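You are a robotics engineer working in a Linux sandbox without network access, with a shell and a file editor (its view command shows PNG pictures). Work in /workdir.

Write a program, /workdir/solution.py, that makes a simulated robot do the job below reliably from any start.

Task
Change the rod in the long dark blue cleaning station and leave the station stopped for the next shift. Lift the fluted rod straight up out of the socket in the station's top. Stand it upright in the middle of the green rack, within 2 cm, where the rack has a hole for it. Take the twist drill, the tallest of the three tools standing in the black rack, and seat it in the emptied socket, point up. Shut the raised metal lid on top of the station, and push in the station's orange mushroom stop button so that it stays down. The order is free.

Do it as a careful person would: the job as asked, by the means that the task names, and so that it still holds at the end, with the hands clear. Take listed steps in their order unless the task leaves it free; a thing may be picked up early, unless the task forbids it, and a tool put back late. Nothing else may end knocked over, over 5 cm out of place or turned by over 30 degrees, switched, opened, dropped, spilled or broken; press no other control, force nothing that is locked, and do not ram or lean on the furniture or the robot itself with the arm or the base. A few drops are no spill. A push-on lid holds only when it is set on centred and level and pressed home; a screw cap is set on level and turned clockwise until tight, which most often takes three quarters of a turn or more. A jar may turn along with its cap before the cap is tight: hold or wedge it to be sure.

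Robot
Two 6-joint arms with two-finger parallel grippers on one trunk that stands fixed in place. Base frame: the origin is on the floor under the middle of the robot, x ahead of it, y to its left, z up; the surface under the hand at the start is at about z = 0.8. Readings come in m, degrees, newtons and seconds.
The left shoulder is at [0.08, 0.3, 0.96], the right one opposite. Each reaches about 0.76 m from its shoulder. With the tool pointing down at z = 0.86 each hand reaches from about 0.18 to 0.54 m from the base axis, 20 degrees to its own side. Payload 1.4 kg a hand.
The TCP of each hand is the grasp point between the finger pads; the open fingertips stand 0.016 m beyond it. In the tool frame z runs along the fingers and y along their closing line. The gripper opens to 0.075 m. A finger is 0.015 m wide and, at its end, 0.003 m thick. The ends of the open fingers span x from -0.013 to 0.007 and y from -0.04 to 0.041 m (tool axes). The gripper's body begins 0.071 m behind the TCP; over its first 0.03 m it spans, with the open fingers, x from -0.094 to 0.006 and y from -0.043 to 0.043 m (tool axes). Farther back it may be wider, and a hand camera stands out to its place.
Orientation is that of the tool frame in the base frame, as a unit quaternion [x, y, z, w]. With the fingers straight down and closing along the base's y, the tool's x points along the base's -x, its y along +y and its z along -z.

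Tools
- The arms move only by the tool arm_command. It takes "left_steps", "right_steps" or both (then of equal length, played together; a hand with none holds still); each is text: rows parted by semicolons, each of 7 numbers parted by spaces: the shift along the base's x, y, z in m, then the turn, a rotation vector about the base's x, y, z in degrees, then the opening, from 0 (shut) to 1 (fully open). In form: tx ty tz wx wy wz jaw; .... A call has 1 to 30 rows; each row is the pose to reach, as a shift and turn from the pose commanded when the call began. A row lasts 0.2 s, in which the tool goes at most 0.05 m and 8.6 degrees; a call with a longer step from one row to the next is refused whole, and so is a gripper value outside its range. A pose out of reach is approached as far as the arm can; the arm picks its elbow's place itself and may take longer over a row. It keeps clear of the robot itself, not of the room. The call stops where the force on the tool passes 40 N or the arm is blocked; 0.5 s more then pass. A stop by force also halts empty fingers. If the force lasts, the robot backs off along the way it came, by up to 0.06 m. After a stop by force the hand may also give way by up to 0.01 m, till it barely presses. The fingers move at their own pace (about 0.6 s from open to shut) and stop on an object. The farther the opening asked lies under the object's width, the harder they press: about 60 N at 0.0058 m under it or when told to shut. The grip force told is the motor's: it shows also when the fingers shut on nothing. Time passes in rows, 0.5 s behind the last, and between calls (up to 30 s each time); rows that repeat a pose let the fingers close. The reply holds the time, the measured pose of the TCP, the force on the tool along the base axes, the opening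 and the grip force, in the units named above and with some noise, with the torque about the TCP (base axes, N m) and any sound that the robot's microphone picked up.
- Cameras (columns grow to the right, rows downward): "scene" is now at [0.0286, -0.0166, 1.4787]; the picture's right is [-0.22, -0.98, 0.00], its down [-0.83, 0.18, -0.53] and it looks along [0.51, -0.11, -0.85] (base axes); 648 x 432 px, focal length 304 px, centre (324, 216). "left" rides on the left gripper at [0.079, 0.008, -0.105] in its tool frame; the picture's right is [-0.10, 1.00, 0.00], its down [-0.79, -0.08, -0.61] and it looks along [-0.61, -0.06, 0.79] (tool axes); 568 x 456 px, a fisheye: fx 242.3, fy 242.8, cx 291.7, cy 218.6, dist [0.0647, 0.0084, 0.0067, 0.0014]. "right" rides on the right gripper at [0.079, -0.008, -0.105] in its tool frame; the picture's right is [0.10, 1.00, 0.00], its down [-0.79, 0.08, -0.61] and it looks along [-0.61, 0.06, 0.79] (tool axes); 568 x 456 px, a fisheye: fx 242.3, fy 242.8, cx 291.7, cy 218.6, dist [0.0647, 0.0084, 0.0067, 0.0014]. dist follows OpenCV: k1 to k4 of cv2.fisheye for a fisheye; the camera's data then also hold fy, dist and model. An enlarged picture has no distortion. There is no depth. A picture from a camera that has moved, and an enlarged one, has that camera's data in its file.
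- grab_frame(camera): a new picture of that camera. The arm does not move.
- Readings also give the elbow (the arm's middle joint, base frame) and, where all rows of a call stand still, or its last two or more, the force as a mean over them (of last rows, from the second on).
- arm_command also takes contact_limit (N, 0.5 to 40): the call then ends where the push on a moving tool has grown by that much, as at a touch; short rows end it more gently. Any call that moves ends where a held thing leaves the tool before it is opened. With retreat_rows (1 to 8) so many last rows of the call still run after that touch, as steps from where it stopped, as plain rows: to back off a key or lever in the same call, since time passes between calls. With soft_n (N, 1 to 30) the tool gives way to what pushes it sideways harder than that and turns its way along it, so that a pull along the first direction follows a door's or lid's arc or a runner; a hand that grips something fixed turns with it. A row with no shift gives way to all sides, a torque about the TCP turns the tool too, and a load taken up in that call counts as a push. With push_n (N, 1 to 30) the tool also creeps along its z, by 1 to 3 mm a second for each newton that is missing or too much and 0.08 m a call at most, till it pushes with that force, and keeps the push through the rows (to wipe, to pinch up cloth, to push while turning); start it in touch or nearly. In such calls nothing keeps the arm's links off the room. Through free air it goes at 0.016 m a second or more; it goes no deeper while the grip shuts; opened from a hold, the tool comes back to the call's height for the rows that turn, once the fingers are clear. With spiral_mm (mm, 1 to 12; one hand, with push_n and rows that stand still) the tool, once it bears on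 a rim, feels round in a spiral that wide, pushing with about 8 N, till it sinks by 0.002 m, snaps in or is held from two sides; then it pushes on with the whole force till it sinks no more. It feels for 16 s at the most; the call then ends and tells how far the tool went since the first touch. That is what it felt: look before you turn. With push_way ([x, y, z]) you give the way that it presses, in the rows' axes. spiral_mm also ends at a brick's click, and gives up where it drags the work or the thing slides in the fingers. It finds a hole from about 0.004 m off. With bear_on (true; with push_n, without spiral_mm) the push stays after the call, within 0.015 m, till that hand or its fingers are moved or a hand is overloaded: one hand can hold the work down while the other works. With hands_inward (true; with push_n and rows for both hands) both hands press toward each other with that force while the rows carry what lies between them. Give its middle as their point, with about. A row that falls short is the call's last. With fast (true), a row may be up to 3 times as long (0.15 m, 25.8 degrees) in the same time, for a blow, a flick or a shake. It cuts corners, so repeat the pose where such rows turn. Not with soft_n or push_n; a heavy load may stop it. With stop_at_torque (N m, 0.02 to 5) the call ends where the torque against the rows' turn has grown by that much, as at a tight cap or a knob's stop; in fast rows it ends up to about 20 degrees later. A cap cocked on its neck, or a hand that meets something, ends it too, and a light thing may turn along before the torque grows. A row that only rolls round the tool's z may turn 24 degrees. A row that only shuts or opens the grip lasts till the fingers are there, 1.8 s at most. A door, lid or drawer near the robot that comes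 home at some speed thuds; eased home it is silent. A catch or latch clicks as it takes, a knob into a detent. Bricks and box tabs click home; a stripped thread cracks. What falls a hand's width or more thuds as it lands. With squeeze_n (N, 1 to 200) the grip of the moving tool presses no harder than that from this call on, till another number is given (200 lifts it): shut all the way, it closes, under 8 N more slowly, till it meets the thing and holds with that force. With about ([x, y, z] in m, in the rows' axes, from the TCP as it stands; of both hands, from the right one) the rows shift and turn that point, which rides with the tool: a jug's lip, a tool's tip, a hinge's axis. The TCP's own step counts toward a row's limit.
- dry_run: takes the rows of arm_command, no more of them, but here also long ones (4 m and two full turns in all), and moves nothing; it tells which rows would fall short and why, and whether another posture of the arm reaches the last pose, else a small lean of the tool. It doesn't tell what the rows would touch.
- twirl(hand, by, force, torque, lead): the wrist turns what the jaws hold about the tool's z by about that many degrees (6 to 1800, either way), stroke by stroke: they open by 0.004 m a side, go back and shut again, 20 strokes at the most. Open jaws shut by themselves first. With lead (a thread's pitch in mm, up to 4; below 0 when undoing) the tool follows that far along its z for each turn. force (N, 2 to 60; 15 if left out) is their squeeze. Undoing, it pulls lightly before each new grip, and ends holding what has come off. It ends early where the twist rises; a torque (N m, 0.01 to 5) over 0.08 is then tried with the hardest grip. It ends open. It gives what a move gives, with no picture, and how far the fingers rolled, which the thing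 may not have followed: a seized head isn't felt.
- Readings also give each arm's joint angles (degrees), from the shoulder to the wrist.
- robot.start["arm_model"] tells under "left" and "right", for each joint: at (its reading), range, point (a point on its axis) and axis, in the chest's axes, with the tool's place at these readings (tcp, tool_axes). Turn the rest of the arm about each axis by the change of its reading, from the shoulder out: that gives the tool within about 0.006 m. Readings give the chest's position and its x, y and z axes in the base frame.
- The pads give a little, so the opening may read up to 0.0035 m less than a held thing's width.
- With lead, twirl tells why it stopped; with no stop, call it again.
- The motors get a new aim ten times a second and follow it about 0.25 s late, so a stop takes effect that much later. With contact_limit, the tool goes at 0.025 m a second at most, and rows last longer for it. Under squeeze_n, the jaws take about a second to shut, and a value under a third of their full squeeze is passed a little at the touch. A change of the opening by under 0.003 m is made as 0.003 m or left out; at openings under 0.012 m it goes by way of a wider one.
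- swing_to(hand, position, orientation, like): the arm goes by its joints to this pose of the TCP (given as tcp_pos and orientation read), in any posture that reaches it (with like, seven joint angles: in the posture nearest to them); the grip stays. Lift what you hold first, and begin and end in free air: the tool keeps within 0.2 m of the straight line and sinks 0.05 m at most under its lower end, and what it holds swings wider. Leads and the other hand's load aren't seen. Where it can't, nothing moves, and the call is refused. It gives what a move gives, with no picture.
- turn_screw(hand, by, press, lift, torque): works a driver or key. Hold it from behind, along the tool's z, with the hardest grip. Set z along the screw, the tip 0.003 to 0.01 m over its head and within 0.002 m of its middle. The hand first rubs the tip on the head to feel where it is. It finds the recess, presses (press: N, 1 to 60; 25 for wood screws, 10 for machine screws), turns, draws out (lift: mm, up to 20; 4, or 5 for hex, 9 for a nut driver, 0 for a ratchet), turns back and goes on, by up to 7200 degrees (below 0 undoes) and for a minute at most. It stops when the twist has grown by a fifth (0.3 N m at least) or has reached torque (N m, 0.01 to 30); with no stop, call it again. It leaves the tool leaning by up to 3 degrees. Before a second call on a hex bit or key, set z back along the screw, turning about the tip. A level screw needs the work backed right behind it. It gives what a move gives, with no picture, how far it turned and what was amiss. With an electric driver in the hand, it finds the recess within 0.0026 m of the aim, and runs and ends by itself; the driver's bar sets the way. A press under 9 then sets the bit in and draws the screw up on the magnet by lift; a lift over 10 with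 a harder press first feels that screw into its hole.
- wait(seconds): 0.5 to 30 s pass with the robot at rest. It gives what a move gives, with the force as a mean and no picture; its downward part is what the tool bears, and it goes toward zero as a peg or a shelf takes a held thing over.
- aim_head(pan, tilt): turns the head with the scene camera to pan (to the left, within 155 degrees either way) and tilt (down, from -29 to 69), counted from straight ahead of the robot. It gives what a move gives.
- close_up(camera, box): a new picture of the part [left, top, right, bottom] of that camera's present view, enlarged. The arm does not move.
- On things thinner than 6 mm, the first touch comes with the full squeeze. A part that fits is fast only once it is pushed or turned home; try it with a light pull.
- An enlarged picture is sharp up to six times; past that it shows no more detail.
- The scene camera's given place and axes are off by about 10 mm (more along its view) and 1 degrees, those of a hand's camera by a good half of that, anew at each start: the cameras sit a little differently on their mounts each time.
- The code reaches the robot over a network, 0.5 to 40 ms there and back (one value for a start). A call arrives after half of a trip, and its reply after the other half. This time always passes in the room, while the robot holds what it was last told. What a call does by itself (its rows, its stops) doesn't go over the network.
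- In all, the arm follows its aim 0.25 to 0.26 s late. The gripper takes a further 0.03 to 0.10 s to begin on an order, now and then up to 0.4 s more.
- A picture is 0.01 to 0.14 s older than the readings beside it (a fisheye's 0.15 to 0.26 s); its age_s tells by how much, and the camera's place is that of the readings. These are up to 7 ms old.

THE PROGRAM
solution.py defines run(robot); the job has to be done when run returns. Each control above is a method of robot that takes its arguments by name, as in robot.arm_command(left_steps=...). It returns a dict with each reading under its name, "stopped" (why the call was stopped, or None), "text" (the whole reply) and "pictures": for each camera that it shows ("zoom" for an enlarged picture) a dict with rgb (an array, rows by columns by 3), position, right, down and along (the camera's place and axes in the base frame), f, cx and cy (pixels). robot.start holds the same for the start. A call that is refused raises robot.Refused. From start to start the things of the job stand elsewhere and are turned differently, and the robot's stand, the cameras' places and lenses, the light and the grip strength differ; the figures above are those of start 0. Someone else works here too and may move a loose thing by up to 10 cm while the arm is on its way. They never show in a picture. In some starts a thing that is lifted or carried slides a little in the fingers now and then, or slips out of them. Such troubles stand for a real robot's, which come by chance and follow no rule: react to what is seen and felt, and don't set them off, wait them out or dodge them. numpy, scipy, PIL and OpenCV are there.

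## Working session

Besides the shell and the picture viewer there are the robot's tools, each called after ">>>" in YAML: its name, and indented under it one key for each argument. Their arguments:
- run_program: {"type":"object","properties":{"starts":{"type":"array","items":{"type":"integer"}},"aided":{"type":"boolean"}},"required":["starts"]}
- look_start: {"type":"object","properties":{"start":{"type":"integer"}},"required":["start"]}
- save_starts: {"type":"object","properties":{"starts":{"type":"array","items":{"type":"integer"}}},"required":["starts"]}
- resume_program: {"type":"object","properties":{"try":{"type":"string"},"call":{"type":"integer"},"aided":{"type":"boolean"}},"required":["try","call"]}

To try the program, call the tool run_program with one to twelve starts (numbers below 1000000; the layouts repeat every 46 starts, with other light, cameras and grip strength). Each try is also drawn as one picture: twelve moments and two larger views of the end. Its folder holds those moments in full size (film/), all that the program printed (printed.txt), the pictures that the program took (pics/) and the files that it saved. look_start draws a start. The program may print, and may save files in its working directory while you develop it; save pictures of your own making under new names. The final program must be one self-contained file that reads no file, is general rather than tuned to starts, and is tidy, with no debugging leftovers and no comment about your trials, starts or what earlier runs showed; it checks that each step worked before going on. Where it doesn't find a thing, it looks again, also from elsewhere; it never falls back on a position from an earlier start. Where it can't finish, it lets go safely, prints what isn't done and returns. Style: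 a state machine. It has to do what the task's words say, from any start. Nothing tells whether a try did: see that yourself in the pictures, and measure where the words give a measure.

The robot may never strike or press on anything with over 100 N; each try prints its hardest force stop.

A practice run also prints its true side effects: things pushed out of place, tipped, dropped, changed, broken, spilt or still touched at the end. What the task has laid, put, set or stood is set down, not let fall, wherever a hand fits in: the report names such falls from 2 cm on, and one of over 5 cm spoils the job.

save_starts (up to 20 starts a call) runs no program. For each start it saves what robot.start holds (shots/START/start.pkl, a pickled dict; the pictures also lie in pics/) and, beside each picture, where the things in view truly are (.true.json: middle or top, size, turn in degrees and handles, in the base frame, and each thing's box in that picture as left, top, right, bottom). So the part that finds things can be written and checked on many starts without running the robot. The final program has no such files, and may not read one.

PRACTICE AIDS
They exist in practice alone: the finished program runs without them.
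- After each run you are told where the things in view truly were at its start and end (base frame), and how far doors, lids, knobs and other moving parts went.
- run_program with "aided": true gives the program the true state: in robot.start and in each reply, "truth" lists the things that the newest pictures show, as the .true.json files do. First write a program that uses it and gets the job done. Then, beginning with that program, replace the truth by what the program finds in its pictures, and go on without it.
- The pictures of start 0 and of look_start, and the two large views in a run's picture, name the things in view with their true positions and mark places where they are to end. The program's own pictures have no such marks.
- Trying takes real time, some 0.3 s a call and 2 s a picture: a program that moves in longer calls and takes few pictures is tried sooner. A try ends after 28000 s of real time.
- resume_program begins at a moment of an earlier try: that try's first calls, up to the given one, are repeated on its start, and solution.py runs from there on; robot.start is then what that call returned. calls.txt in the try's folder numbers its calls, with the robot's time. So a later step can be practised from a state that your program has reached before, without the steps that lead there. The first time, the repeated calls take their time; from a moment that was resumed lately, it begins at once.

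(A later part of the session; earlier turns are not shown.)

```bash
cd /workdir; cat src/p3_arm.py; cat src/p4_plan.py
```

```text
class Rig:
    """The robot with its latest readings, what it has heard, and its head camera."""

    def __init__(self, robot):
        self.robot = robot
        self.readings = dict(robot.start)
        self.sounds = []

    def call(self, name, **arguments):
        try:
            reply = getattr(self.robot, name)(**arguments)
        except self.robot.Refused as refusal:
            raise Trouble(f'{name} was refused: {refusal}') from refusal
        self.readings.update(reply)
        self.sounds += [line for line in reply['text'].splitlines() if line.startswith('heard')]
        return reply

    def heard(self, sound):
        return any(sound in line for line in self.sounds)

    def picture(self, camera, box=None):
        if box is None:
            return View(self.call('grab_frame', camera=camera)['pictures'][camera])
        return View(self.call('close_up', camera=camera, box=box)['pictures']['zoom'])

    def head(self, pan, tilt):
        self.call('aim_head', pan=float(pan), tilt=float(tilt))
        return self.picture('scene')


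class Arm:
    """One arm with its camera. Poses are true ones, as far as the camera has told the errors of the readings."""

    def __init__(self, rig, name):
        self.rig, self.name = rig, name
        self.side = 1 if name == 'left' else -1
        self.signs = np.array([-self.side, 1, 1, 1, -self.side, -self.side])
        self.bias = np.zeros(6)
        self.mount = np.zeros(3)
        self.evidence = []
        self.aim, self.aim_known = self.read(), False
        self.way = np.zeros(6)
        self.reserve = 0.0
        self.load, self.bearer = 0.0, np.zeros(3)
        self.opening = FULL_OPENING
        self.lens = View(rig.robot.start['pictures'][name]).carried(self.tool().inverse())

    def read(self):
        """The motors' angles, sharpened by the finer reading of the TCP."""
        told = np.array(self.rig.readings[self.name + '_joint angles'])[[0, 1, 3, 4, 5, 6]]
        q = np.radians(told - [0, 0, 0, 0, 90, 0]) * self.signs
        tcp = chain(self.side, q)[0].origin
        shifts = jacobian(self.side, q, tcp)[:3]
        miss = self.rig.readings[self.name + '_tcp_pos'] - tcp
        return q + shifts.T @ np.linalg.solve(shifts @ shifts.T + 0.01 * np.eye(3), miss)

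    def joints(self):
        return self.read() + self.bias

    def tool(self, q=None):
        return chain(self.side, self.joints() if q is None else q)[0]

    def width(self):
        return self.rig.readings[self.name + '_grip_width']

    def look(self, points=None, least=95):
        """A picture from the hand, enlarged round the points if there are any."""
        tool = self.tool() * Frame(self.mount)
        box = None if points is None else self.lens.carried(tool).box(points, least)
        return self.rig.picture(self.name, box).carried(tool * self.tool(self.read()).inverse())

    def would_see(self, tool, points):
        lens = self.lens.carried(tool * Frame(self.mount))
        return lens.shows(lens.project(points)).all()

    def find_camera(self):
        """Looks at the open fingertips against the ceiling, to tell where the camera really sits."""
        shades = []
        for swivel, wrist in ((40, -15), (40, -27), (30, -5), (50, -35), (20, -20), (45, -8)):
            self.swing(np.radians([swivel * self.side, -20, 100, wrist, 0, 0]))
            tool = self.tool()
            view = self.look(tool(FINGERTIPS * [1, 1.7, 1]))
            bright = cv2.GaussianBlur(view.rgb.max(-1), (0, 0), 0.7)
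            shades.append(bright / np.percentile(bright[:len(bright) // 2], 25))
            if len(shades) < 2:
                continue
            tips = find_fingertips(np.maximum(*shades[-2:]), view.project(tool(FINGERTIPS.mean(0)))[0])
            if tips is not None:
                fit = least_squares(lambda shift: (view.project(tool(FINGERTIPS - shift)) - tips).ravel(), np.zeros(3))
                if np.abs(fit.fun).max() < 4 and np.linalg.norm(fit.x) < 0.045:
                    self.mount = fit.x
                    return
        raise Trouble(f'the {self.name} fingertips were not made out')

    def learn(self, frame, height):
        """Works a level thing of known height, just seen, into the joints' errors; gives its frame anew."""
        seen = self.tool().inverse() * frame
        moves = jacobian(self.side, self.joints(), frame.origin)[[4, 3, 2]] * [[1], [-1], [1]]
        misses = np.r_[-frame.up[:2], height - frame.origin[2]] + moves @ self.bias
        self.evidence.append(np.c_[moves, misses] / [[0.008], [0.008], [0.002]])
        rows = np.vstack(self.evidence + [np.c_[np.diag(1 / np.radians([1, 1, 1, 2, 2, 2])), np.zeros(6)]])
        self.bias = np.linalg.lstsq(rows[:, :6], rows[:, 6], rcond=None)[0]
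        seen = self.tool() * seen
        return Frame(seen.origin, align(frame.up, seen.up) @ frame.axes)

    def play(self, aims, **options):
        """Sends these motor aims as rows, split where a step is too long. Tells why it stopped, if it did."""
        rows, aims = [], [np.clip(aim, JOINT_LOW, JOINT_HIGH) for aim in aims]
        for last, aim in zip([self.aim] + aims, aims):
            for parts in itertools.count(1):
                steps = [last + (aim - last) * k / parts for k in range(parts + 1)]
                hops = [self.tool(a).inverse() * self.tool(b) for a, b in zip(steps, steps[1:])]
                if all(np.linalg.norm(h.origin) < 0.045 and np.linalg.norm(rotvec(h.axes)) < 0.14 for h in hops):
                    break
            rows += steps[1:]
        for first in range(0, len(rows), 30):
            start, batch = self.tool(self.aim), rows[first:first + 30]
            table = [[*(tool.origin - start.origin), *np.degrees(rotvec(tool.axes @ start.axes.T)),
                      self.opening / FULL_OPENING] for tool in map(self.tool, batch)]
            text = '; '.join(' '.join(f'{value:.6f}' for value in row) for row in table)
            stopped = self.rig.call('arm_command', **{self.name + '_steps': text}, **options)['stopped']
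            if stopped:
                self.aim, self.aim_known, self.way, self.load = self.read(), False, np.zeros(6), 0.0
                spare = solve(self.side, self.tool(self.aim))[1]
                if 'force' in stopped and spare < UNUSED_REACH:
                    self.reserve = max(self.reserve, spare)
                return stopped
            self.aim = batch[-1]
        self.aim_known &= np.abs(self.aim - self.read()).max() < 0.15
        return None

    def move(self, aims):
        stopped = self.play(aims + aims[-1:])
        if stopped:
            raise Trouble(f'the {self.name} arm was stopped: {stopped}')

    def friction(self, q):
        return FRICTION + FRICTION_BY_REACH * np.linalg.norm((self.tool(q).origin - SHOULDER * [1, self.side, 1])[:2])

    def lead(self, q):
        """How far the motors' aim must lie ahead of the joints, for their friction and for the load."""
        give = jacobian(self.side, q, self.tool(q)(self.bearer))[2] / STIFFNESS
        return self.way * self.friction(q) + self.load * give

    def follow(self, path, afresh=False):
        """Takes the joints along a path.

        What the motors now lag beyond their lead is kept up on short moves, and dropped if the move starts afresh.
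        """
        at, aims = self.joints(), []
        lag = 0 if afresh else np.clip(self.aim - self.read() - self.lead(at), -0.035, 0.035)
        for q in path:
            moving = np.abs(q - at) > 0.001
            self.way = np.where(moving, np.sign(q - at), self.way)
            at = np.where(moving, q, at)
            aims.append(at - self.bias + lag + self.lead(at))
        self.move(aims)

    def bear(self, load, bearer=np.zeros(3), rows=3):
        """Makes a point of the tool bear so many newtons, or press down if under zero. Tells of a stop."""
        before = self.lead(self.joints())
        self.load, self.bearer = load, bearer
        change = self.lead(self.joints()) - before
        return self.play([self.aim + change * k / rows for k in range(1, rows + 1)])

    def dip(self):
        """The turn of the shoulder joint that lowers the TCP by one unit."""
        return np.eye(6)[1] / -jacobian(self.side, self.joints(), self.tool().origin)[2, 1]

    def lower(self, depth, sway=0.0):
        """Goes on down from a fine position by the shoulder joint alone; then the wrist sways so far to each side."""
        steps = [(0.5, 0), (1, 0)] + [(1, side) for side in (0.5, 1, 0.3, -0.4, -1, -0.4, 0) if sway]
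        self.move([self.aim + self.dip() * depth * part + np.eye(6)[4] * sway * side for part, side in steps])

    def approach(self, aim):
        """Draws back from a motor aim and comes down to it, so that friction and play act alike each time."""
        q, dip = self.joints(), self.dip()
        back = -APPROACH * RUN_UP
        back = back + dip * (jacobian(self.side, q, self.tool().origin)[2] @ back)
        slack, above = 2 * APPROACH * self.friction(q), aim - 0.01 * dip
        self.way = APPROACH
        self.move([above - slack * (dip != 0), above + back - slack, above + back - slack, above, (above + aim) / 2, aim])

    def steer(self, held, goal, gain=1.0):
        """Brings a held frame nearer to the goal's place and, as far as the arm allows, its up to the goal's."""
        q = self.joints()
        foot = self.tool() * held
        weights = np.array([1, 1, 1, 0.03, 0.03])
        miss = np.r_[goal.origin - foot.origin, np.cross(foot.up, goal.up)[:2]] * weights
        moves = jacobian(self.side, q, foot.origin)[:5] * weights[:, None]
        effort = np.diag([0.02, 0.02, 0.02, 0.015, 0.015, 0.03])
        change = lsq_linear(np.vstack([moves, effort]), np.r_[gain * miss, np.zeros(6)], method='bvls',
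                            bounds=(JOINT_LOW - self.aim, JOINT_HIGH - self.aim)).x
        self.approach(self.aim + change + (APPROACH - self.way) * self.friction(q))

    def spare(self, tool):
        """How much farther than to a pose the arm could stretch without being stopped by its own friction."""
        return solve(self.side, tool)[1] - self.reserve

    def leeway(self, tool):
        """Degrees left to a joint's limit at a pose, or the like measure of what is left to the arm's full stretch."""
        q, spare = solve(self.side, tool)
        left = np.r_[np.delete(q - self.bias - JOINT_LOW, 2), JOINT_HIGH - q + self.bias]
        return min(np.degrees(left.min()), 600 * (spare - self.reserve))

    def reach(self, tool):
        if self.leeway(tool) < -6:
            raise Trouble(f'the {self.name} arm cannot reach {np.round(tool.origin, 3)}')
        return np.clip(solve(self.side, tool)[0], JOINT_LOW + self.bias, JOINT_HIGH + self.bias)

    def drawn_in(self, tool):
        """A pose brought so much nearer to the shoulder as the arm's length asks."""
        for _ in range(2):
            short = max(UNUSED_REACH - self.spare(tool), 0)
            tool = tool.shifted(-short * level(bearing(self.side, tool.origin)))
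        return tool

    def lifted(self, rise):
        return self.drawn_in(self.tool().shifted(rise * UP))

    def line(self, goal, step=0.02):
        """Moves the tool along a straight line."""
        start = self.tool()
        hop = start.inverse() * goal
        change = np.r_[hop.origin, rotvec(hop.axes)]
        count = int(max(np.linalg.norm(change[:3]) / step, np.linalg.norm(change[3:]) / 0.09)) + 1
        self.follow([self.reach(start.moved(change * k / count)) for k in range(1, count + 1)])

    def arrive(self, goal, step=0.02):
        """Moves along a straight line, and makes up for what the soft joints fall short."""
        for _ in range(3):
            self.line(goal, step)
            if np.linalg.norm(self.tool().origin - goal.origin) < 0.005:
                break

    def swing(self, *goals):
        """Moves all joints evenly to each set of angles in turn, easing in and out."""
        path = []
        for start, goal in zip((self.joints(),) + goals, goals):
            count = int(np.abs(goal - start).max() / 0.07) + 2
            path += [start + (goal - start) * (1 - np.cos(np.pi * k / count)) / 2 for k in range(1, count + 1)]
        self.follow(path, afresh=True)

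    def grip(self, opening):
        self.opening = opening
        self.play([self.aim] * 5)

    def shut_slowly(self):
        """Shuts the fingers so softly that they do not flick a thing away, and then grips hard."""
        self.opening = 0.0
        self.play([self.aim] * 10, squeeze_n=6)
        self.play([self.aim] * 3, squeeze_n=200)

    def anchor(self, q):
        """Swings to these motor angles by the robot's own planner, which makes the aim known exactly."""
        tool = self.tool(q)
        told = np.degrees(q * self.signs) + [0, 0, 0, 0, 90, 0]
        self.rig.call('swing_to', hand=self.name, position=tool.origin.tolist(),
                      orientation=Rotation.from_matrix(tool.axes).as_quat().tolist(),
                      like=np.insert(told, 2, 0.0).tolist())
        self.aim, self.aim_known, self.way = q.copy(), True, np.zeros(6)
ROD_WEIGHT = 1.0
GAINS = (1.0, 1.0, 0.7, 0.5, 0.5, 0.5, 0.5)
SLIDES = (0.0, 0.011, 0.022, 0.033, -0.011)
AIMS = np.array([-0.7, -0.7, -2.0, 0.3, -3.2, 1.5, -1.3, -0.7]) / 1000
SWAY = np.radians(1.0)
TIP = FINGERTIPS.mean(0)

# Balls (x, y, z, radius in the tool frame) that cover the camera, its stalk, the gripper and the fingers.
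HAND_BALLS = np.array([[0.085, 0, -0.113, 0.015], [0.06, 0, -0.11, 0.012], [0.035, 0, -0.11, 0.012],
                       *([-0.005, y, -0.085, 0.02] for y in (-0.045, -0.015, 0.015, 0.045)),
                       *([x, y, -0.086, 0.018] for x in (-0.045, -0.078) for y in (-0.025, 0.0, 0.025)),
                       *([-0.005, y, -0.045, 0.014] for y in (-0.025, 0.025)),
                       *([-0.002, y, z, 0.009] for y in (-0.015, 0.015) for z in (-0.018, 0.007)),
                       [-0.044, 0, -0.13, 0.05], [-0.044, 0, -0.19, 0.04]])


def pinch(pitch, ahead, height):
    """The frame of a rod's foot in the tool frame, when fingers of this pitch hold it so high and ahead of the TCP."""
    axes = facing(0, pitch).T
    return Frame(ahead * UP - height * axes[:, 2], axes)


def grasp(length, pitch, ahead):
    """The pinch for working at holes: so far below the rod's top as leaves the camera room over the bench."""
    hang = -pinch(pitch, ahead, 0.0).local(HAND_BALLS[0, :3])[2]
    return pinch(pitch, ahead, np.clip(hang + 0.0255, 0.06, length - 0.012))


def lying(foot, tip):
    """The frame of a rod that lies or leans: at its foot, with z along it and x downward."""
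    along = unit(tip - foot)
    aside = unit(np.cross(UP, along))
    return Frame(foot, np.array([np.cross(aside, along), aside, along]).T)


def repeats(ends, earlier):
    """How many of the earlier rods lay at the same place as this one."""
    return sum(np.linalg.norm((other - ends).mean(0)) < 0.012 for other in earlier)


def shallow(pitch):
    """How far ahead of the TCP the fingers meet a rod that lies on what their tips touch."""
    return TIP[2] + (0.007 * abs(np.sin(np.radians(pitch))) - ROD_RADIUS) / np.cos(np.radians(pitch))


def ease(arm, tool, blocks, opening):
    """How easily an arm holds a pose with the fingertips on the ground: under zero where it gets tight."""
    room = arm.leeway(tool) - 2
    if room < -6:
        return room
    fingers = np.array([[0, y * (opening + 0.004), z, 0.006] for y in (-0.5, 0.5) for z in (-0.02, -0.005, 0.01)])
    return min(room, 10, 1000 * clearance(tool, blocks, HAND_BALLS[HAND_BALLS[:, 2] < -0.03]),
               1000 * clearance(tool.shifted(0.026 * UP), blocks, fingers))


def headed(frame, heading):
    """The frame with the same place and up, and its x along a heading."""
    return Frame(frame.origin, align(UP, frame.up) @ spin(2, np.radians(heading)))


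def folded(swivel):
    return np.r_[swivel, np.radians([-20, 115, 50, 0, 0])]


def parked(side):
    """The joint angles at which an arm hides nothing of the bench from the head."""
    return np.radians([105 * side, 10, 90, 70, 0, 0])


def is_parked(arm):
    return np.abs(arm.joints() - parked(arm.side)).max() < 0.2


def raised(q, degrees):
    """Joint angles with the hand lifted: by the elbow as long as that stays well bent, else by the shoulder."""
    lift = np.radians(degrees)
    elbow = np.clip(q[2] - np.radians(42), 0, lift)
    shoulder = 0.9 * lift - 0.6 * elbow
    return np.clip(q + [0, -shoulder, -elbow, shoulder + elbow - lift / 2, 0, 0], JOINT_LOW + 0.08, JOINT_HIGH - 0.08)


def block(frame, low, high):
    return frame, np.array(low), np.array(high)


def clearance(tool, blocks, balls=HAND_BALLS):
    """The least distance from the balls on the tool to the blocks."""
    centres = tool(balls[:, :3])
    gaps = [np.linalg.norm(np.maximum(np.maximum(low - frame.local(centres), frame.local(centres) - high), 0), axis=1)
            for frame, low, high in blocks]
    return (np.min(gaps, 0) - balls[:, 3]).min()


@dataclasses.dataclass
class Hole:
    """One hole of a rack, or the socket."""

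    holder: object
    index: int

    def mouth(self, heading=0.0):
        frame = self.holder.frame
        return headed(Frame(frame(self.holder.holes[self.index]), frame.axes), heading)

    def pose(self, held, heading, height, back=0.0):
        """The tool's pose with a held rod's foot at a height over the mouth."""
        return self.mouth(heading) * Frame([-back, 0, height]) * held.inverse()

    def hover(self, arm, held, heading, height):
        """The tool's pose over the hole, as far as the arm is long."""
        return arm.drawn_in(self.pose(held, heading, height))

    def lookout(self, arm, held, heading, height, lowest):
        """The tool's pose close over the hole, gone back and down till the camera has the hole in view."""
        rim = self.mouth()(circle(8) * (self.holder.rim + 0.002))
        for back in np.arange(0, 0.06, 0.003):
            tool = arm.drawn_in(self.pose(held, heading, max(height - 0.6 * back, lowest), back))
            if arm.would_see(tool, rim):
                break
        return tool

    def best_heading(self, arm, held, blocks):
        """The best heading for working a rod at this hole, after its score: under zero where it gets tight."""
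        best = (-np.inf, 0.0)
        others = [self.holder.frame(self.holder.holes[index]) for index in self.holder.tools if index != self.index]
        for heading in bearing(arm.side, self.mouth().origin) + np.arange(-125, 126, 2.5):
            tools = [self.pose(held, heading, height) for height in (0.006, -self.holder.depth)]
            room = min(*(arm.leeway(tool) - 2 for tool in tools), arm.leeway(self.hover(arm, held, heading, 0.065)) + 4)
            if room < -12:
                best = max(best, (room, heading))
                continue
            tools.append(self.lookout(arm, held, heading, 0.022, 0.012))
            gap = min(clearance(tool, blocks) for tool in tools)
            score = min(room, 1000 * gap, 10) + min(gap, 0.04) * 50 - abs(solve(arm.side, tools[0])[0][4])
            for ahead, beside, _ in map(self.mouth(heading).local, others):
                score -= max(0.0, 1 - abs(beside) / 0.022) * (8 if ahead < 0 else 3)
            best = max(best, (score, heading))
        return best


@dataclasses.dataclass
class Piece:
    """A rod that has to go from its home into another hole. Its hole is the one where it was last worked at."""

    name: str
    length: float
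    home: Hole = None
    goal: Hole = None
    hole: Hole = None


@dataclasses.dataclass
class Fetch:
    """A way to pick up a lying rod. It is final if the rod can go into its hole in this grasp."""

    score: float
    arm: Arm
    tool: Frame
    held: Frame
    opening: float
    final: bool
```

```bash
cd /workdir; grep -l "Traceback" runs/0[3-9]*/dbg.txt 2>/dev/null; cat dev/inject_drop.py; cat src/p1_core.py
```

```text
runs/035_start206/dbg.txt
# practice only: lets the piece go once at a chance moment of its carry
_init,_play=Job.__init__,Arm.play
def _i(s,robot):
    _init(s,robot);s.rig.job=s
    s.rng=np.random.default_rng(int(robot.start['pictures']['scene']['rgb'].sum())%100000+SALT)
    s.when={n:int(s.rng.choice([4,5,5,6,6,7,8,9,10])) for n in('rod','drill')};s.count=collections.Counter()
def _p(a,aims,**o):
    j=a.rig.job
    if j.held and j.piece.name in j.when:
        j.count[j.piece.name]+=1
        if j.count[j.piece.name]==j.when[j.piece.name]:
            _play(a,aims[:int(j.rng.integers(1,len(aims)+1))]);a.opening=0.016;_play(a,[a.aim]*5);a.opening=0.0
            _play(a,[raised(a.aim,1)]*5)
            print('DBG INJECTED',j.piece.name,j.count[j.piece.name],np.round(a.tool().origin,3))
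            raise Trouble('injected drop')
    return _play(a,aims,**o)
Job.__init__,Arm.play=_i,_p
SALT=1
"""Changes the rod in the cleaning station, shuts its lid and presses its stop button."""
import collections
import contextlib
import copy
import dataclasses
import itertools

import cv2
import numpy as np
from scipy import ndimage
from scipy.optimize import least_squares, lsq_linear
from scipy.spatial.transform import Rotation

UP = np.array([0.0, 0.0, 1.0])
TABLE = 0.8

# The arm: shoulder, link lengths, joint ranges, stiffness (N m / rad) and friction as an angle,
# which at the shoulder grows with each metre of reach.
SHOULDER = np.array([0.06, 0.3, 0.96])
SHOULDER_OUT, UPPER_ARM, WRIST = 0.02, 0.264, 0.0738
FOREARM = np.array([-0.06, 0.0, 0.245])
HAND = np.array([0.044, 0.0, 0.1665])
JOINT_LOW = np.radians([-148, -88, 25, -88, -88, -118])
JOINT_HIGH = np.radians([148, 118, 175, 88, 88, 118])
STIFFNESS = np.array([80.0, 80.0, 80.0, 10.0, 10.0, 10.0])
FRICTION = np.radians([0.2, 0.0, 0.5, 0.5, 0.2, 0.25])
FRICTION_BY_REACH = np.radians([0.0, 1.4, 0.0, 0.0, 0.0, 0.0])
FULL_OPENING = 0.075

# The reach left unused where there is a choice, since a straight arm's friction reads as a great force.
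UNUSED_REACH = 0.007

# The way from which each joint comes to a fine position, and how far it draws back to do so.
APPROACH = np.array([1, 1, -1, 1, 1, 1])
RUN_UP = np.radians([0.6, 0.0, 0.7, 0.7, 0.7, 0.7])


class Trouble(Exception):
    """A step did not work out."""


def unit(v):
    return v / np.linalg.norm(v, axis=-1, keepdims=True)


def turn(rotvec):
    return Rotation.from_rotvec(rotvec).as_matrix()


def rotvec(matrix):
    return Rotation.from_matrix(matrix).as_rotvec()


def spin(axis, angle):
    """The rotation about the x, y or z axis (0, 1, 2)."""
    i, j = (axis + 1) % 3, (axis + 2) % 3
    matrix = np.eye(3)
    matrix[i, i] = matrix[j, j] = np.cos(angle)
    matrix[j, i] = np.sin(angle)
    matrix[i, j] = -matrix[j, i]
    return matrix


def align(a, b):
    """The shortest rotation that takes direction a to direction b."""
    axis = np.cross(a, b)
    size = np.linalg.norm(axis)
    return turn(axis * np.arctan2(size, a @ b) / max(size, 1e-12))


def facing(heading, pitch):
    """Tool axes for fingers that point along a heading, pitched below level (degrees)."""
    return spin(2, np.radians(heading)) @ spin(1, np.radians(90 + pitch))


def level(heading):
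    return np.array([np.cos(np.radians(heading)), np.sin(np.radians(heading)), 0.0])


class Frame:
    """The place and axes of a thing."""

    def __init__(self, origin, axes=None):
        self.origin = np.array(origin, float)
        self.axes = np.eye(3) if axes is None else axes

    def __call__(self, local):
        return self.origin + np.asarray(local, float) @ self.axes.T

    def __mul__(self, other):
        return Frame(self(other.origin), self.axes @ other.axes)

    def local(self, points):
        return (np.asarray(points, float) - self.origin) @ self.axes

    def inverse(self):
        return Frame(self.local(np.zeros(3)), self.axes.T)

    def moved(self, change):
        """This frame shifted and turned along its own axes."""
        return self * Frame(change[:3], turn(change[3:]))

    def shifted(self, shift):
        return Frame(self.origin + shift, self.axes)

    @property
    def up(self):
        return self.axes[:, 2]


def bearing(side, point):
    """The heading from a shoulder to a point."""
    return np.degrees(np.arctan2(point[1] - SHOULDER[1] * side, point[0] - SHOULDER[0]))


def chain(side, q):
    """The tool's frame, and each joint's place and axis at these joint angles."""
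    base = spin(2, q[0])
    first = SHOULDER * [1, side, 1]
    shoulder = first + base[:, 0] * SHOULDER_OUT
    elbow = shoulder + (base @ spin(1, q[1]))[:, 2] * UPPER_ARM
    wrist = elbow + base @ spin(1, q[1] + q[2]) @ FOREARM
    link = base @ spin(1, q[1] + q[2] + q[3])
    hand = wrist + link[:, 2] * WRIST
    axes = link @ spin(0, q[4]) @ spin(2, q[5])
    places = np.array([first, shoulder, elbow, wrist, hand, hand])
    hinges = np.array([UP, base[:, 1], base[:, 1], base[:, 1], link[:, 0], axes[:, 2]])
    return Frame(hand + axes @ HAND, axes), places, hinges


def jacobian(side, q, point):
    _, places, hinges = chain(side, q)
    return np.vstack([np.cross(hinges, point - places).T, hinges.T])


def solve(side, tool):
    """The joint angles that come nearest to a tool pose, and how much farther the arm could stretch."""
    hand = tool(-HAND) - SHOULDER * [1, side, 1]
    swivel = np.arctan2(hand[1], hand[0])
    local = spin(2, -swivel) @ tool.axes
    pitch = (np.arctan2(local[0, 2], local[2, 2]) + np.pi / 2) % (2 * np.pi) - np.pi / 2
    out = np.hypot(hand[0], hand[1]) - SHOULDER_OUT - WRIST * np.sin(pitch)
    rise = hand[2] - WRIST * np.cos(pitch)
    fore, crank = np.linalg.norm(FOREARM), np.arctan2(FOREARM[0], FOREARM[2])
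    longest = np.linalg.norm(UPPER_ARM * UP + spin(1, JOINT_LOW[2]) @ FOREARM)
    span = min(np.hypot(out, rise), longest)
    bend = np.arccos(max((span ** 2 - UPPER_ARM ** 2 - fore ** 2) / (2 * UPPER_ARM * fore), -1))
    lean = np.arctan2(out, rise) - np.arctan2(fore * np.sin(bend), UPPER_ARM + fore * np.cos(bend))
    q = [swivel, lean, bend - crank, pitch - lean - bend + crank,
         -np.arcsin(local[1, 2]), np.arctan2(local[1, 0], local[1, 1])]
    return np.array(q), longest - np.hypot(out, rise)


class View:
    """A picture with the place and the lens of the camera that took it."""

    def __init__(self, picture):
        self.rgb = picture['rgb'].astype(np.float32)
        axes = np.array([picture['right'], picture['down'], picture['along']]).T
        self.camera = Frame(picture['position'], Rotation.from_matrix(axes).as_matrix())
        self.focal = np.array([picture['f'], picture.get('fy', picture['f'])])
        self.centre = np.array([picture['cx'], picture['cy']]) - 0.5
        self.bulge = np.array(picture['dist']) if picture.get('model') == 'fisheye' else None
        self.size = np.array(self.rgb.shape[1::-1])

    def bent(self, angle):
        return angle * np.polyval(np.r_[self.bulge[::-1], 1.0], angle ** 2)

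    def project(self, points):
        local = self.camera.local(points)
        if self.bulge is None:
            return local[..., :2] / np.maximum(local[..., 2:], 1e-6) * self.focal + self.centre
        off = np.linalg.norm(local[..., :2], axis=-1, keepdims=True) + 1e-12
        angle = np.minimum(np.arctan2(off, local[..., 2:]), 1.5)
        return local[..., :2] * self.bent(angle) / off * self.focal + self.centre

    def rays(self, pixels):
        flat = (np.asarray(pixels, float) - self.centre) / self.focal
        off = np.linalg.norm(flat, axis=-1, keepdims=True) + 1e-12
        if self.bulge is None:
            angle = np.arctan(off)
        else:
            table = np.linspace(0, 1.5, 600)
            angle = np.interp(off, self.bent(table), table)
        return np.concatenate([flat / off * np.sin(angle), np.cos(angle)], -1) @ self.camera.axes.T

    def meet(self, pixels, frame):
        """Where the rays of these pixels meet a frame's x-y plane, in that frame."""
        rays, eye = self.rays(pixels) @ frame.axes, frame.local(self.camera.origin)
        return eye - rays * eye[2] / rays[..., 2:]

    def carried(self, motion):
        """The same picture, with the camera's place moved."""
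        other = copy.copy(self)
        other.camera = motion * self.camera
        return other

    def without(self, points, radius):
        """The same picture, smeared so far round these points that what stands there does not show."""
        mask, width = np.zeros(self.rgb.shape[:2], np.float32), 1.0
        for point in points:
            pixel, size = self.project(point), radius * self.focal[0] / np.linalg.norm(point - self.camera.origin)
            if self.shows(pixel, -size):
                cv2.circle(mask, tuple(map(int, pixel)), int(size), 1, -1)
                width = max(width, size)
        other, mask = copy.copy(self), cv2.GaussianBlur(mask, (0, 0), width / 6)[..., None]
        other.rgb = self.rgb + mask * (cv2.GaussianBlur(self.rgb, (0, 0), width) - self.rgb)
        return other

    def box(self, points, least):
        """A square of the picture round these points, at least so many pixels wide."""
        pixels = self.project(points).reshape(-1, 2)
        low, high = np.clip(pixels.min(0), 0, self.size), np.clip(pixels.max(0), 0, self.size)
        half = np.minimum(max(least, (high - low).max()), self.size) / 2
        middle = np.clip((low + high) / 2, half, self.size - half)
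        return [int(v) for v in np.r_[middle - half, middle + half]]

    def shows(self, pixels, border=2):
        inside = ((pixels > border) & (pixels < self.size - 1 - border)).all(-1)
        if self.bulge is not None:
            inside &= np.linalg.norm((pixels - self.centre) / self.focal, axis=-1) < 1.15
        return inside

    def sample(self, pixels):
        pixels = pixels.astype(np.float32)
        return cv2.remap(self.rgb, pixels[..., 0], pixels[..., 1], cv2.INTER_LINEAR,
                         borderMode=cv2.BORDER_REPLICATE)
```

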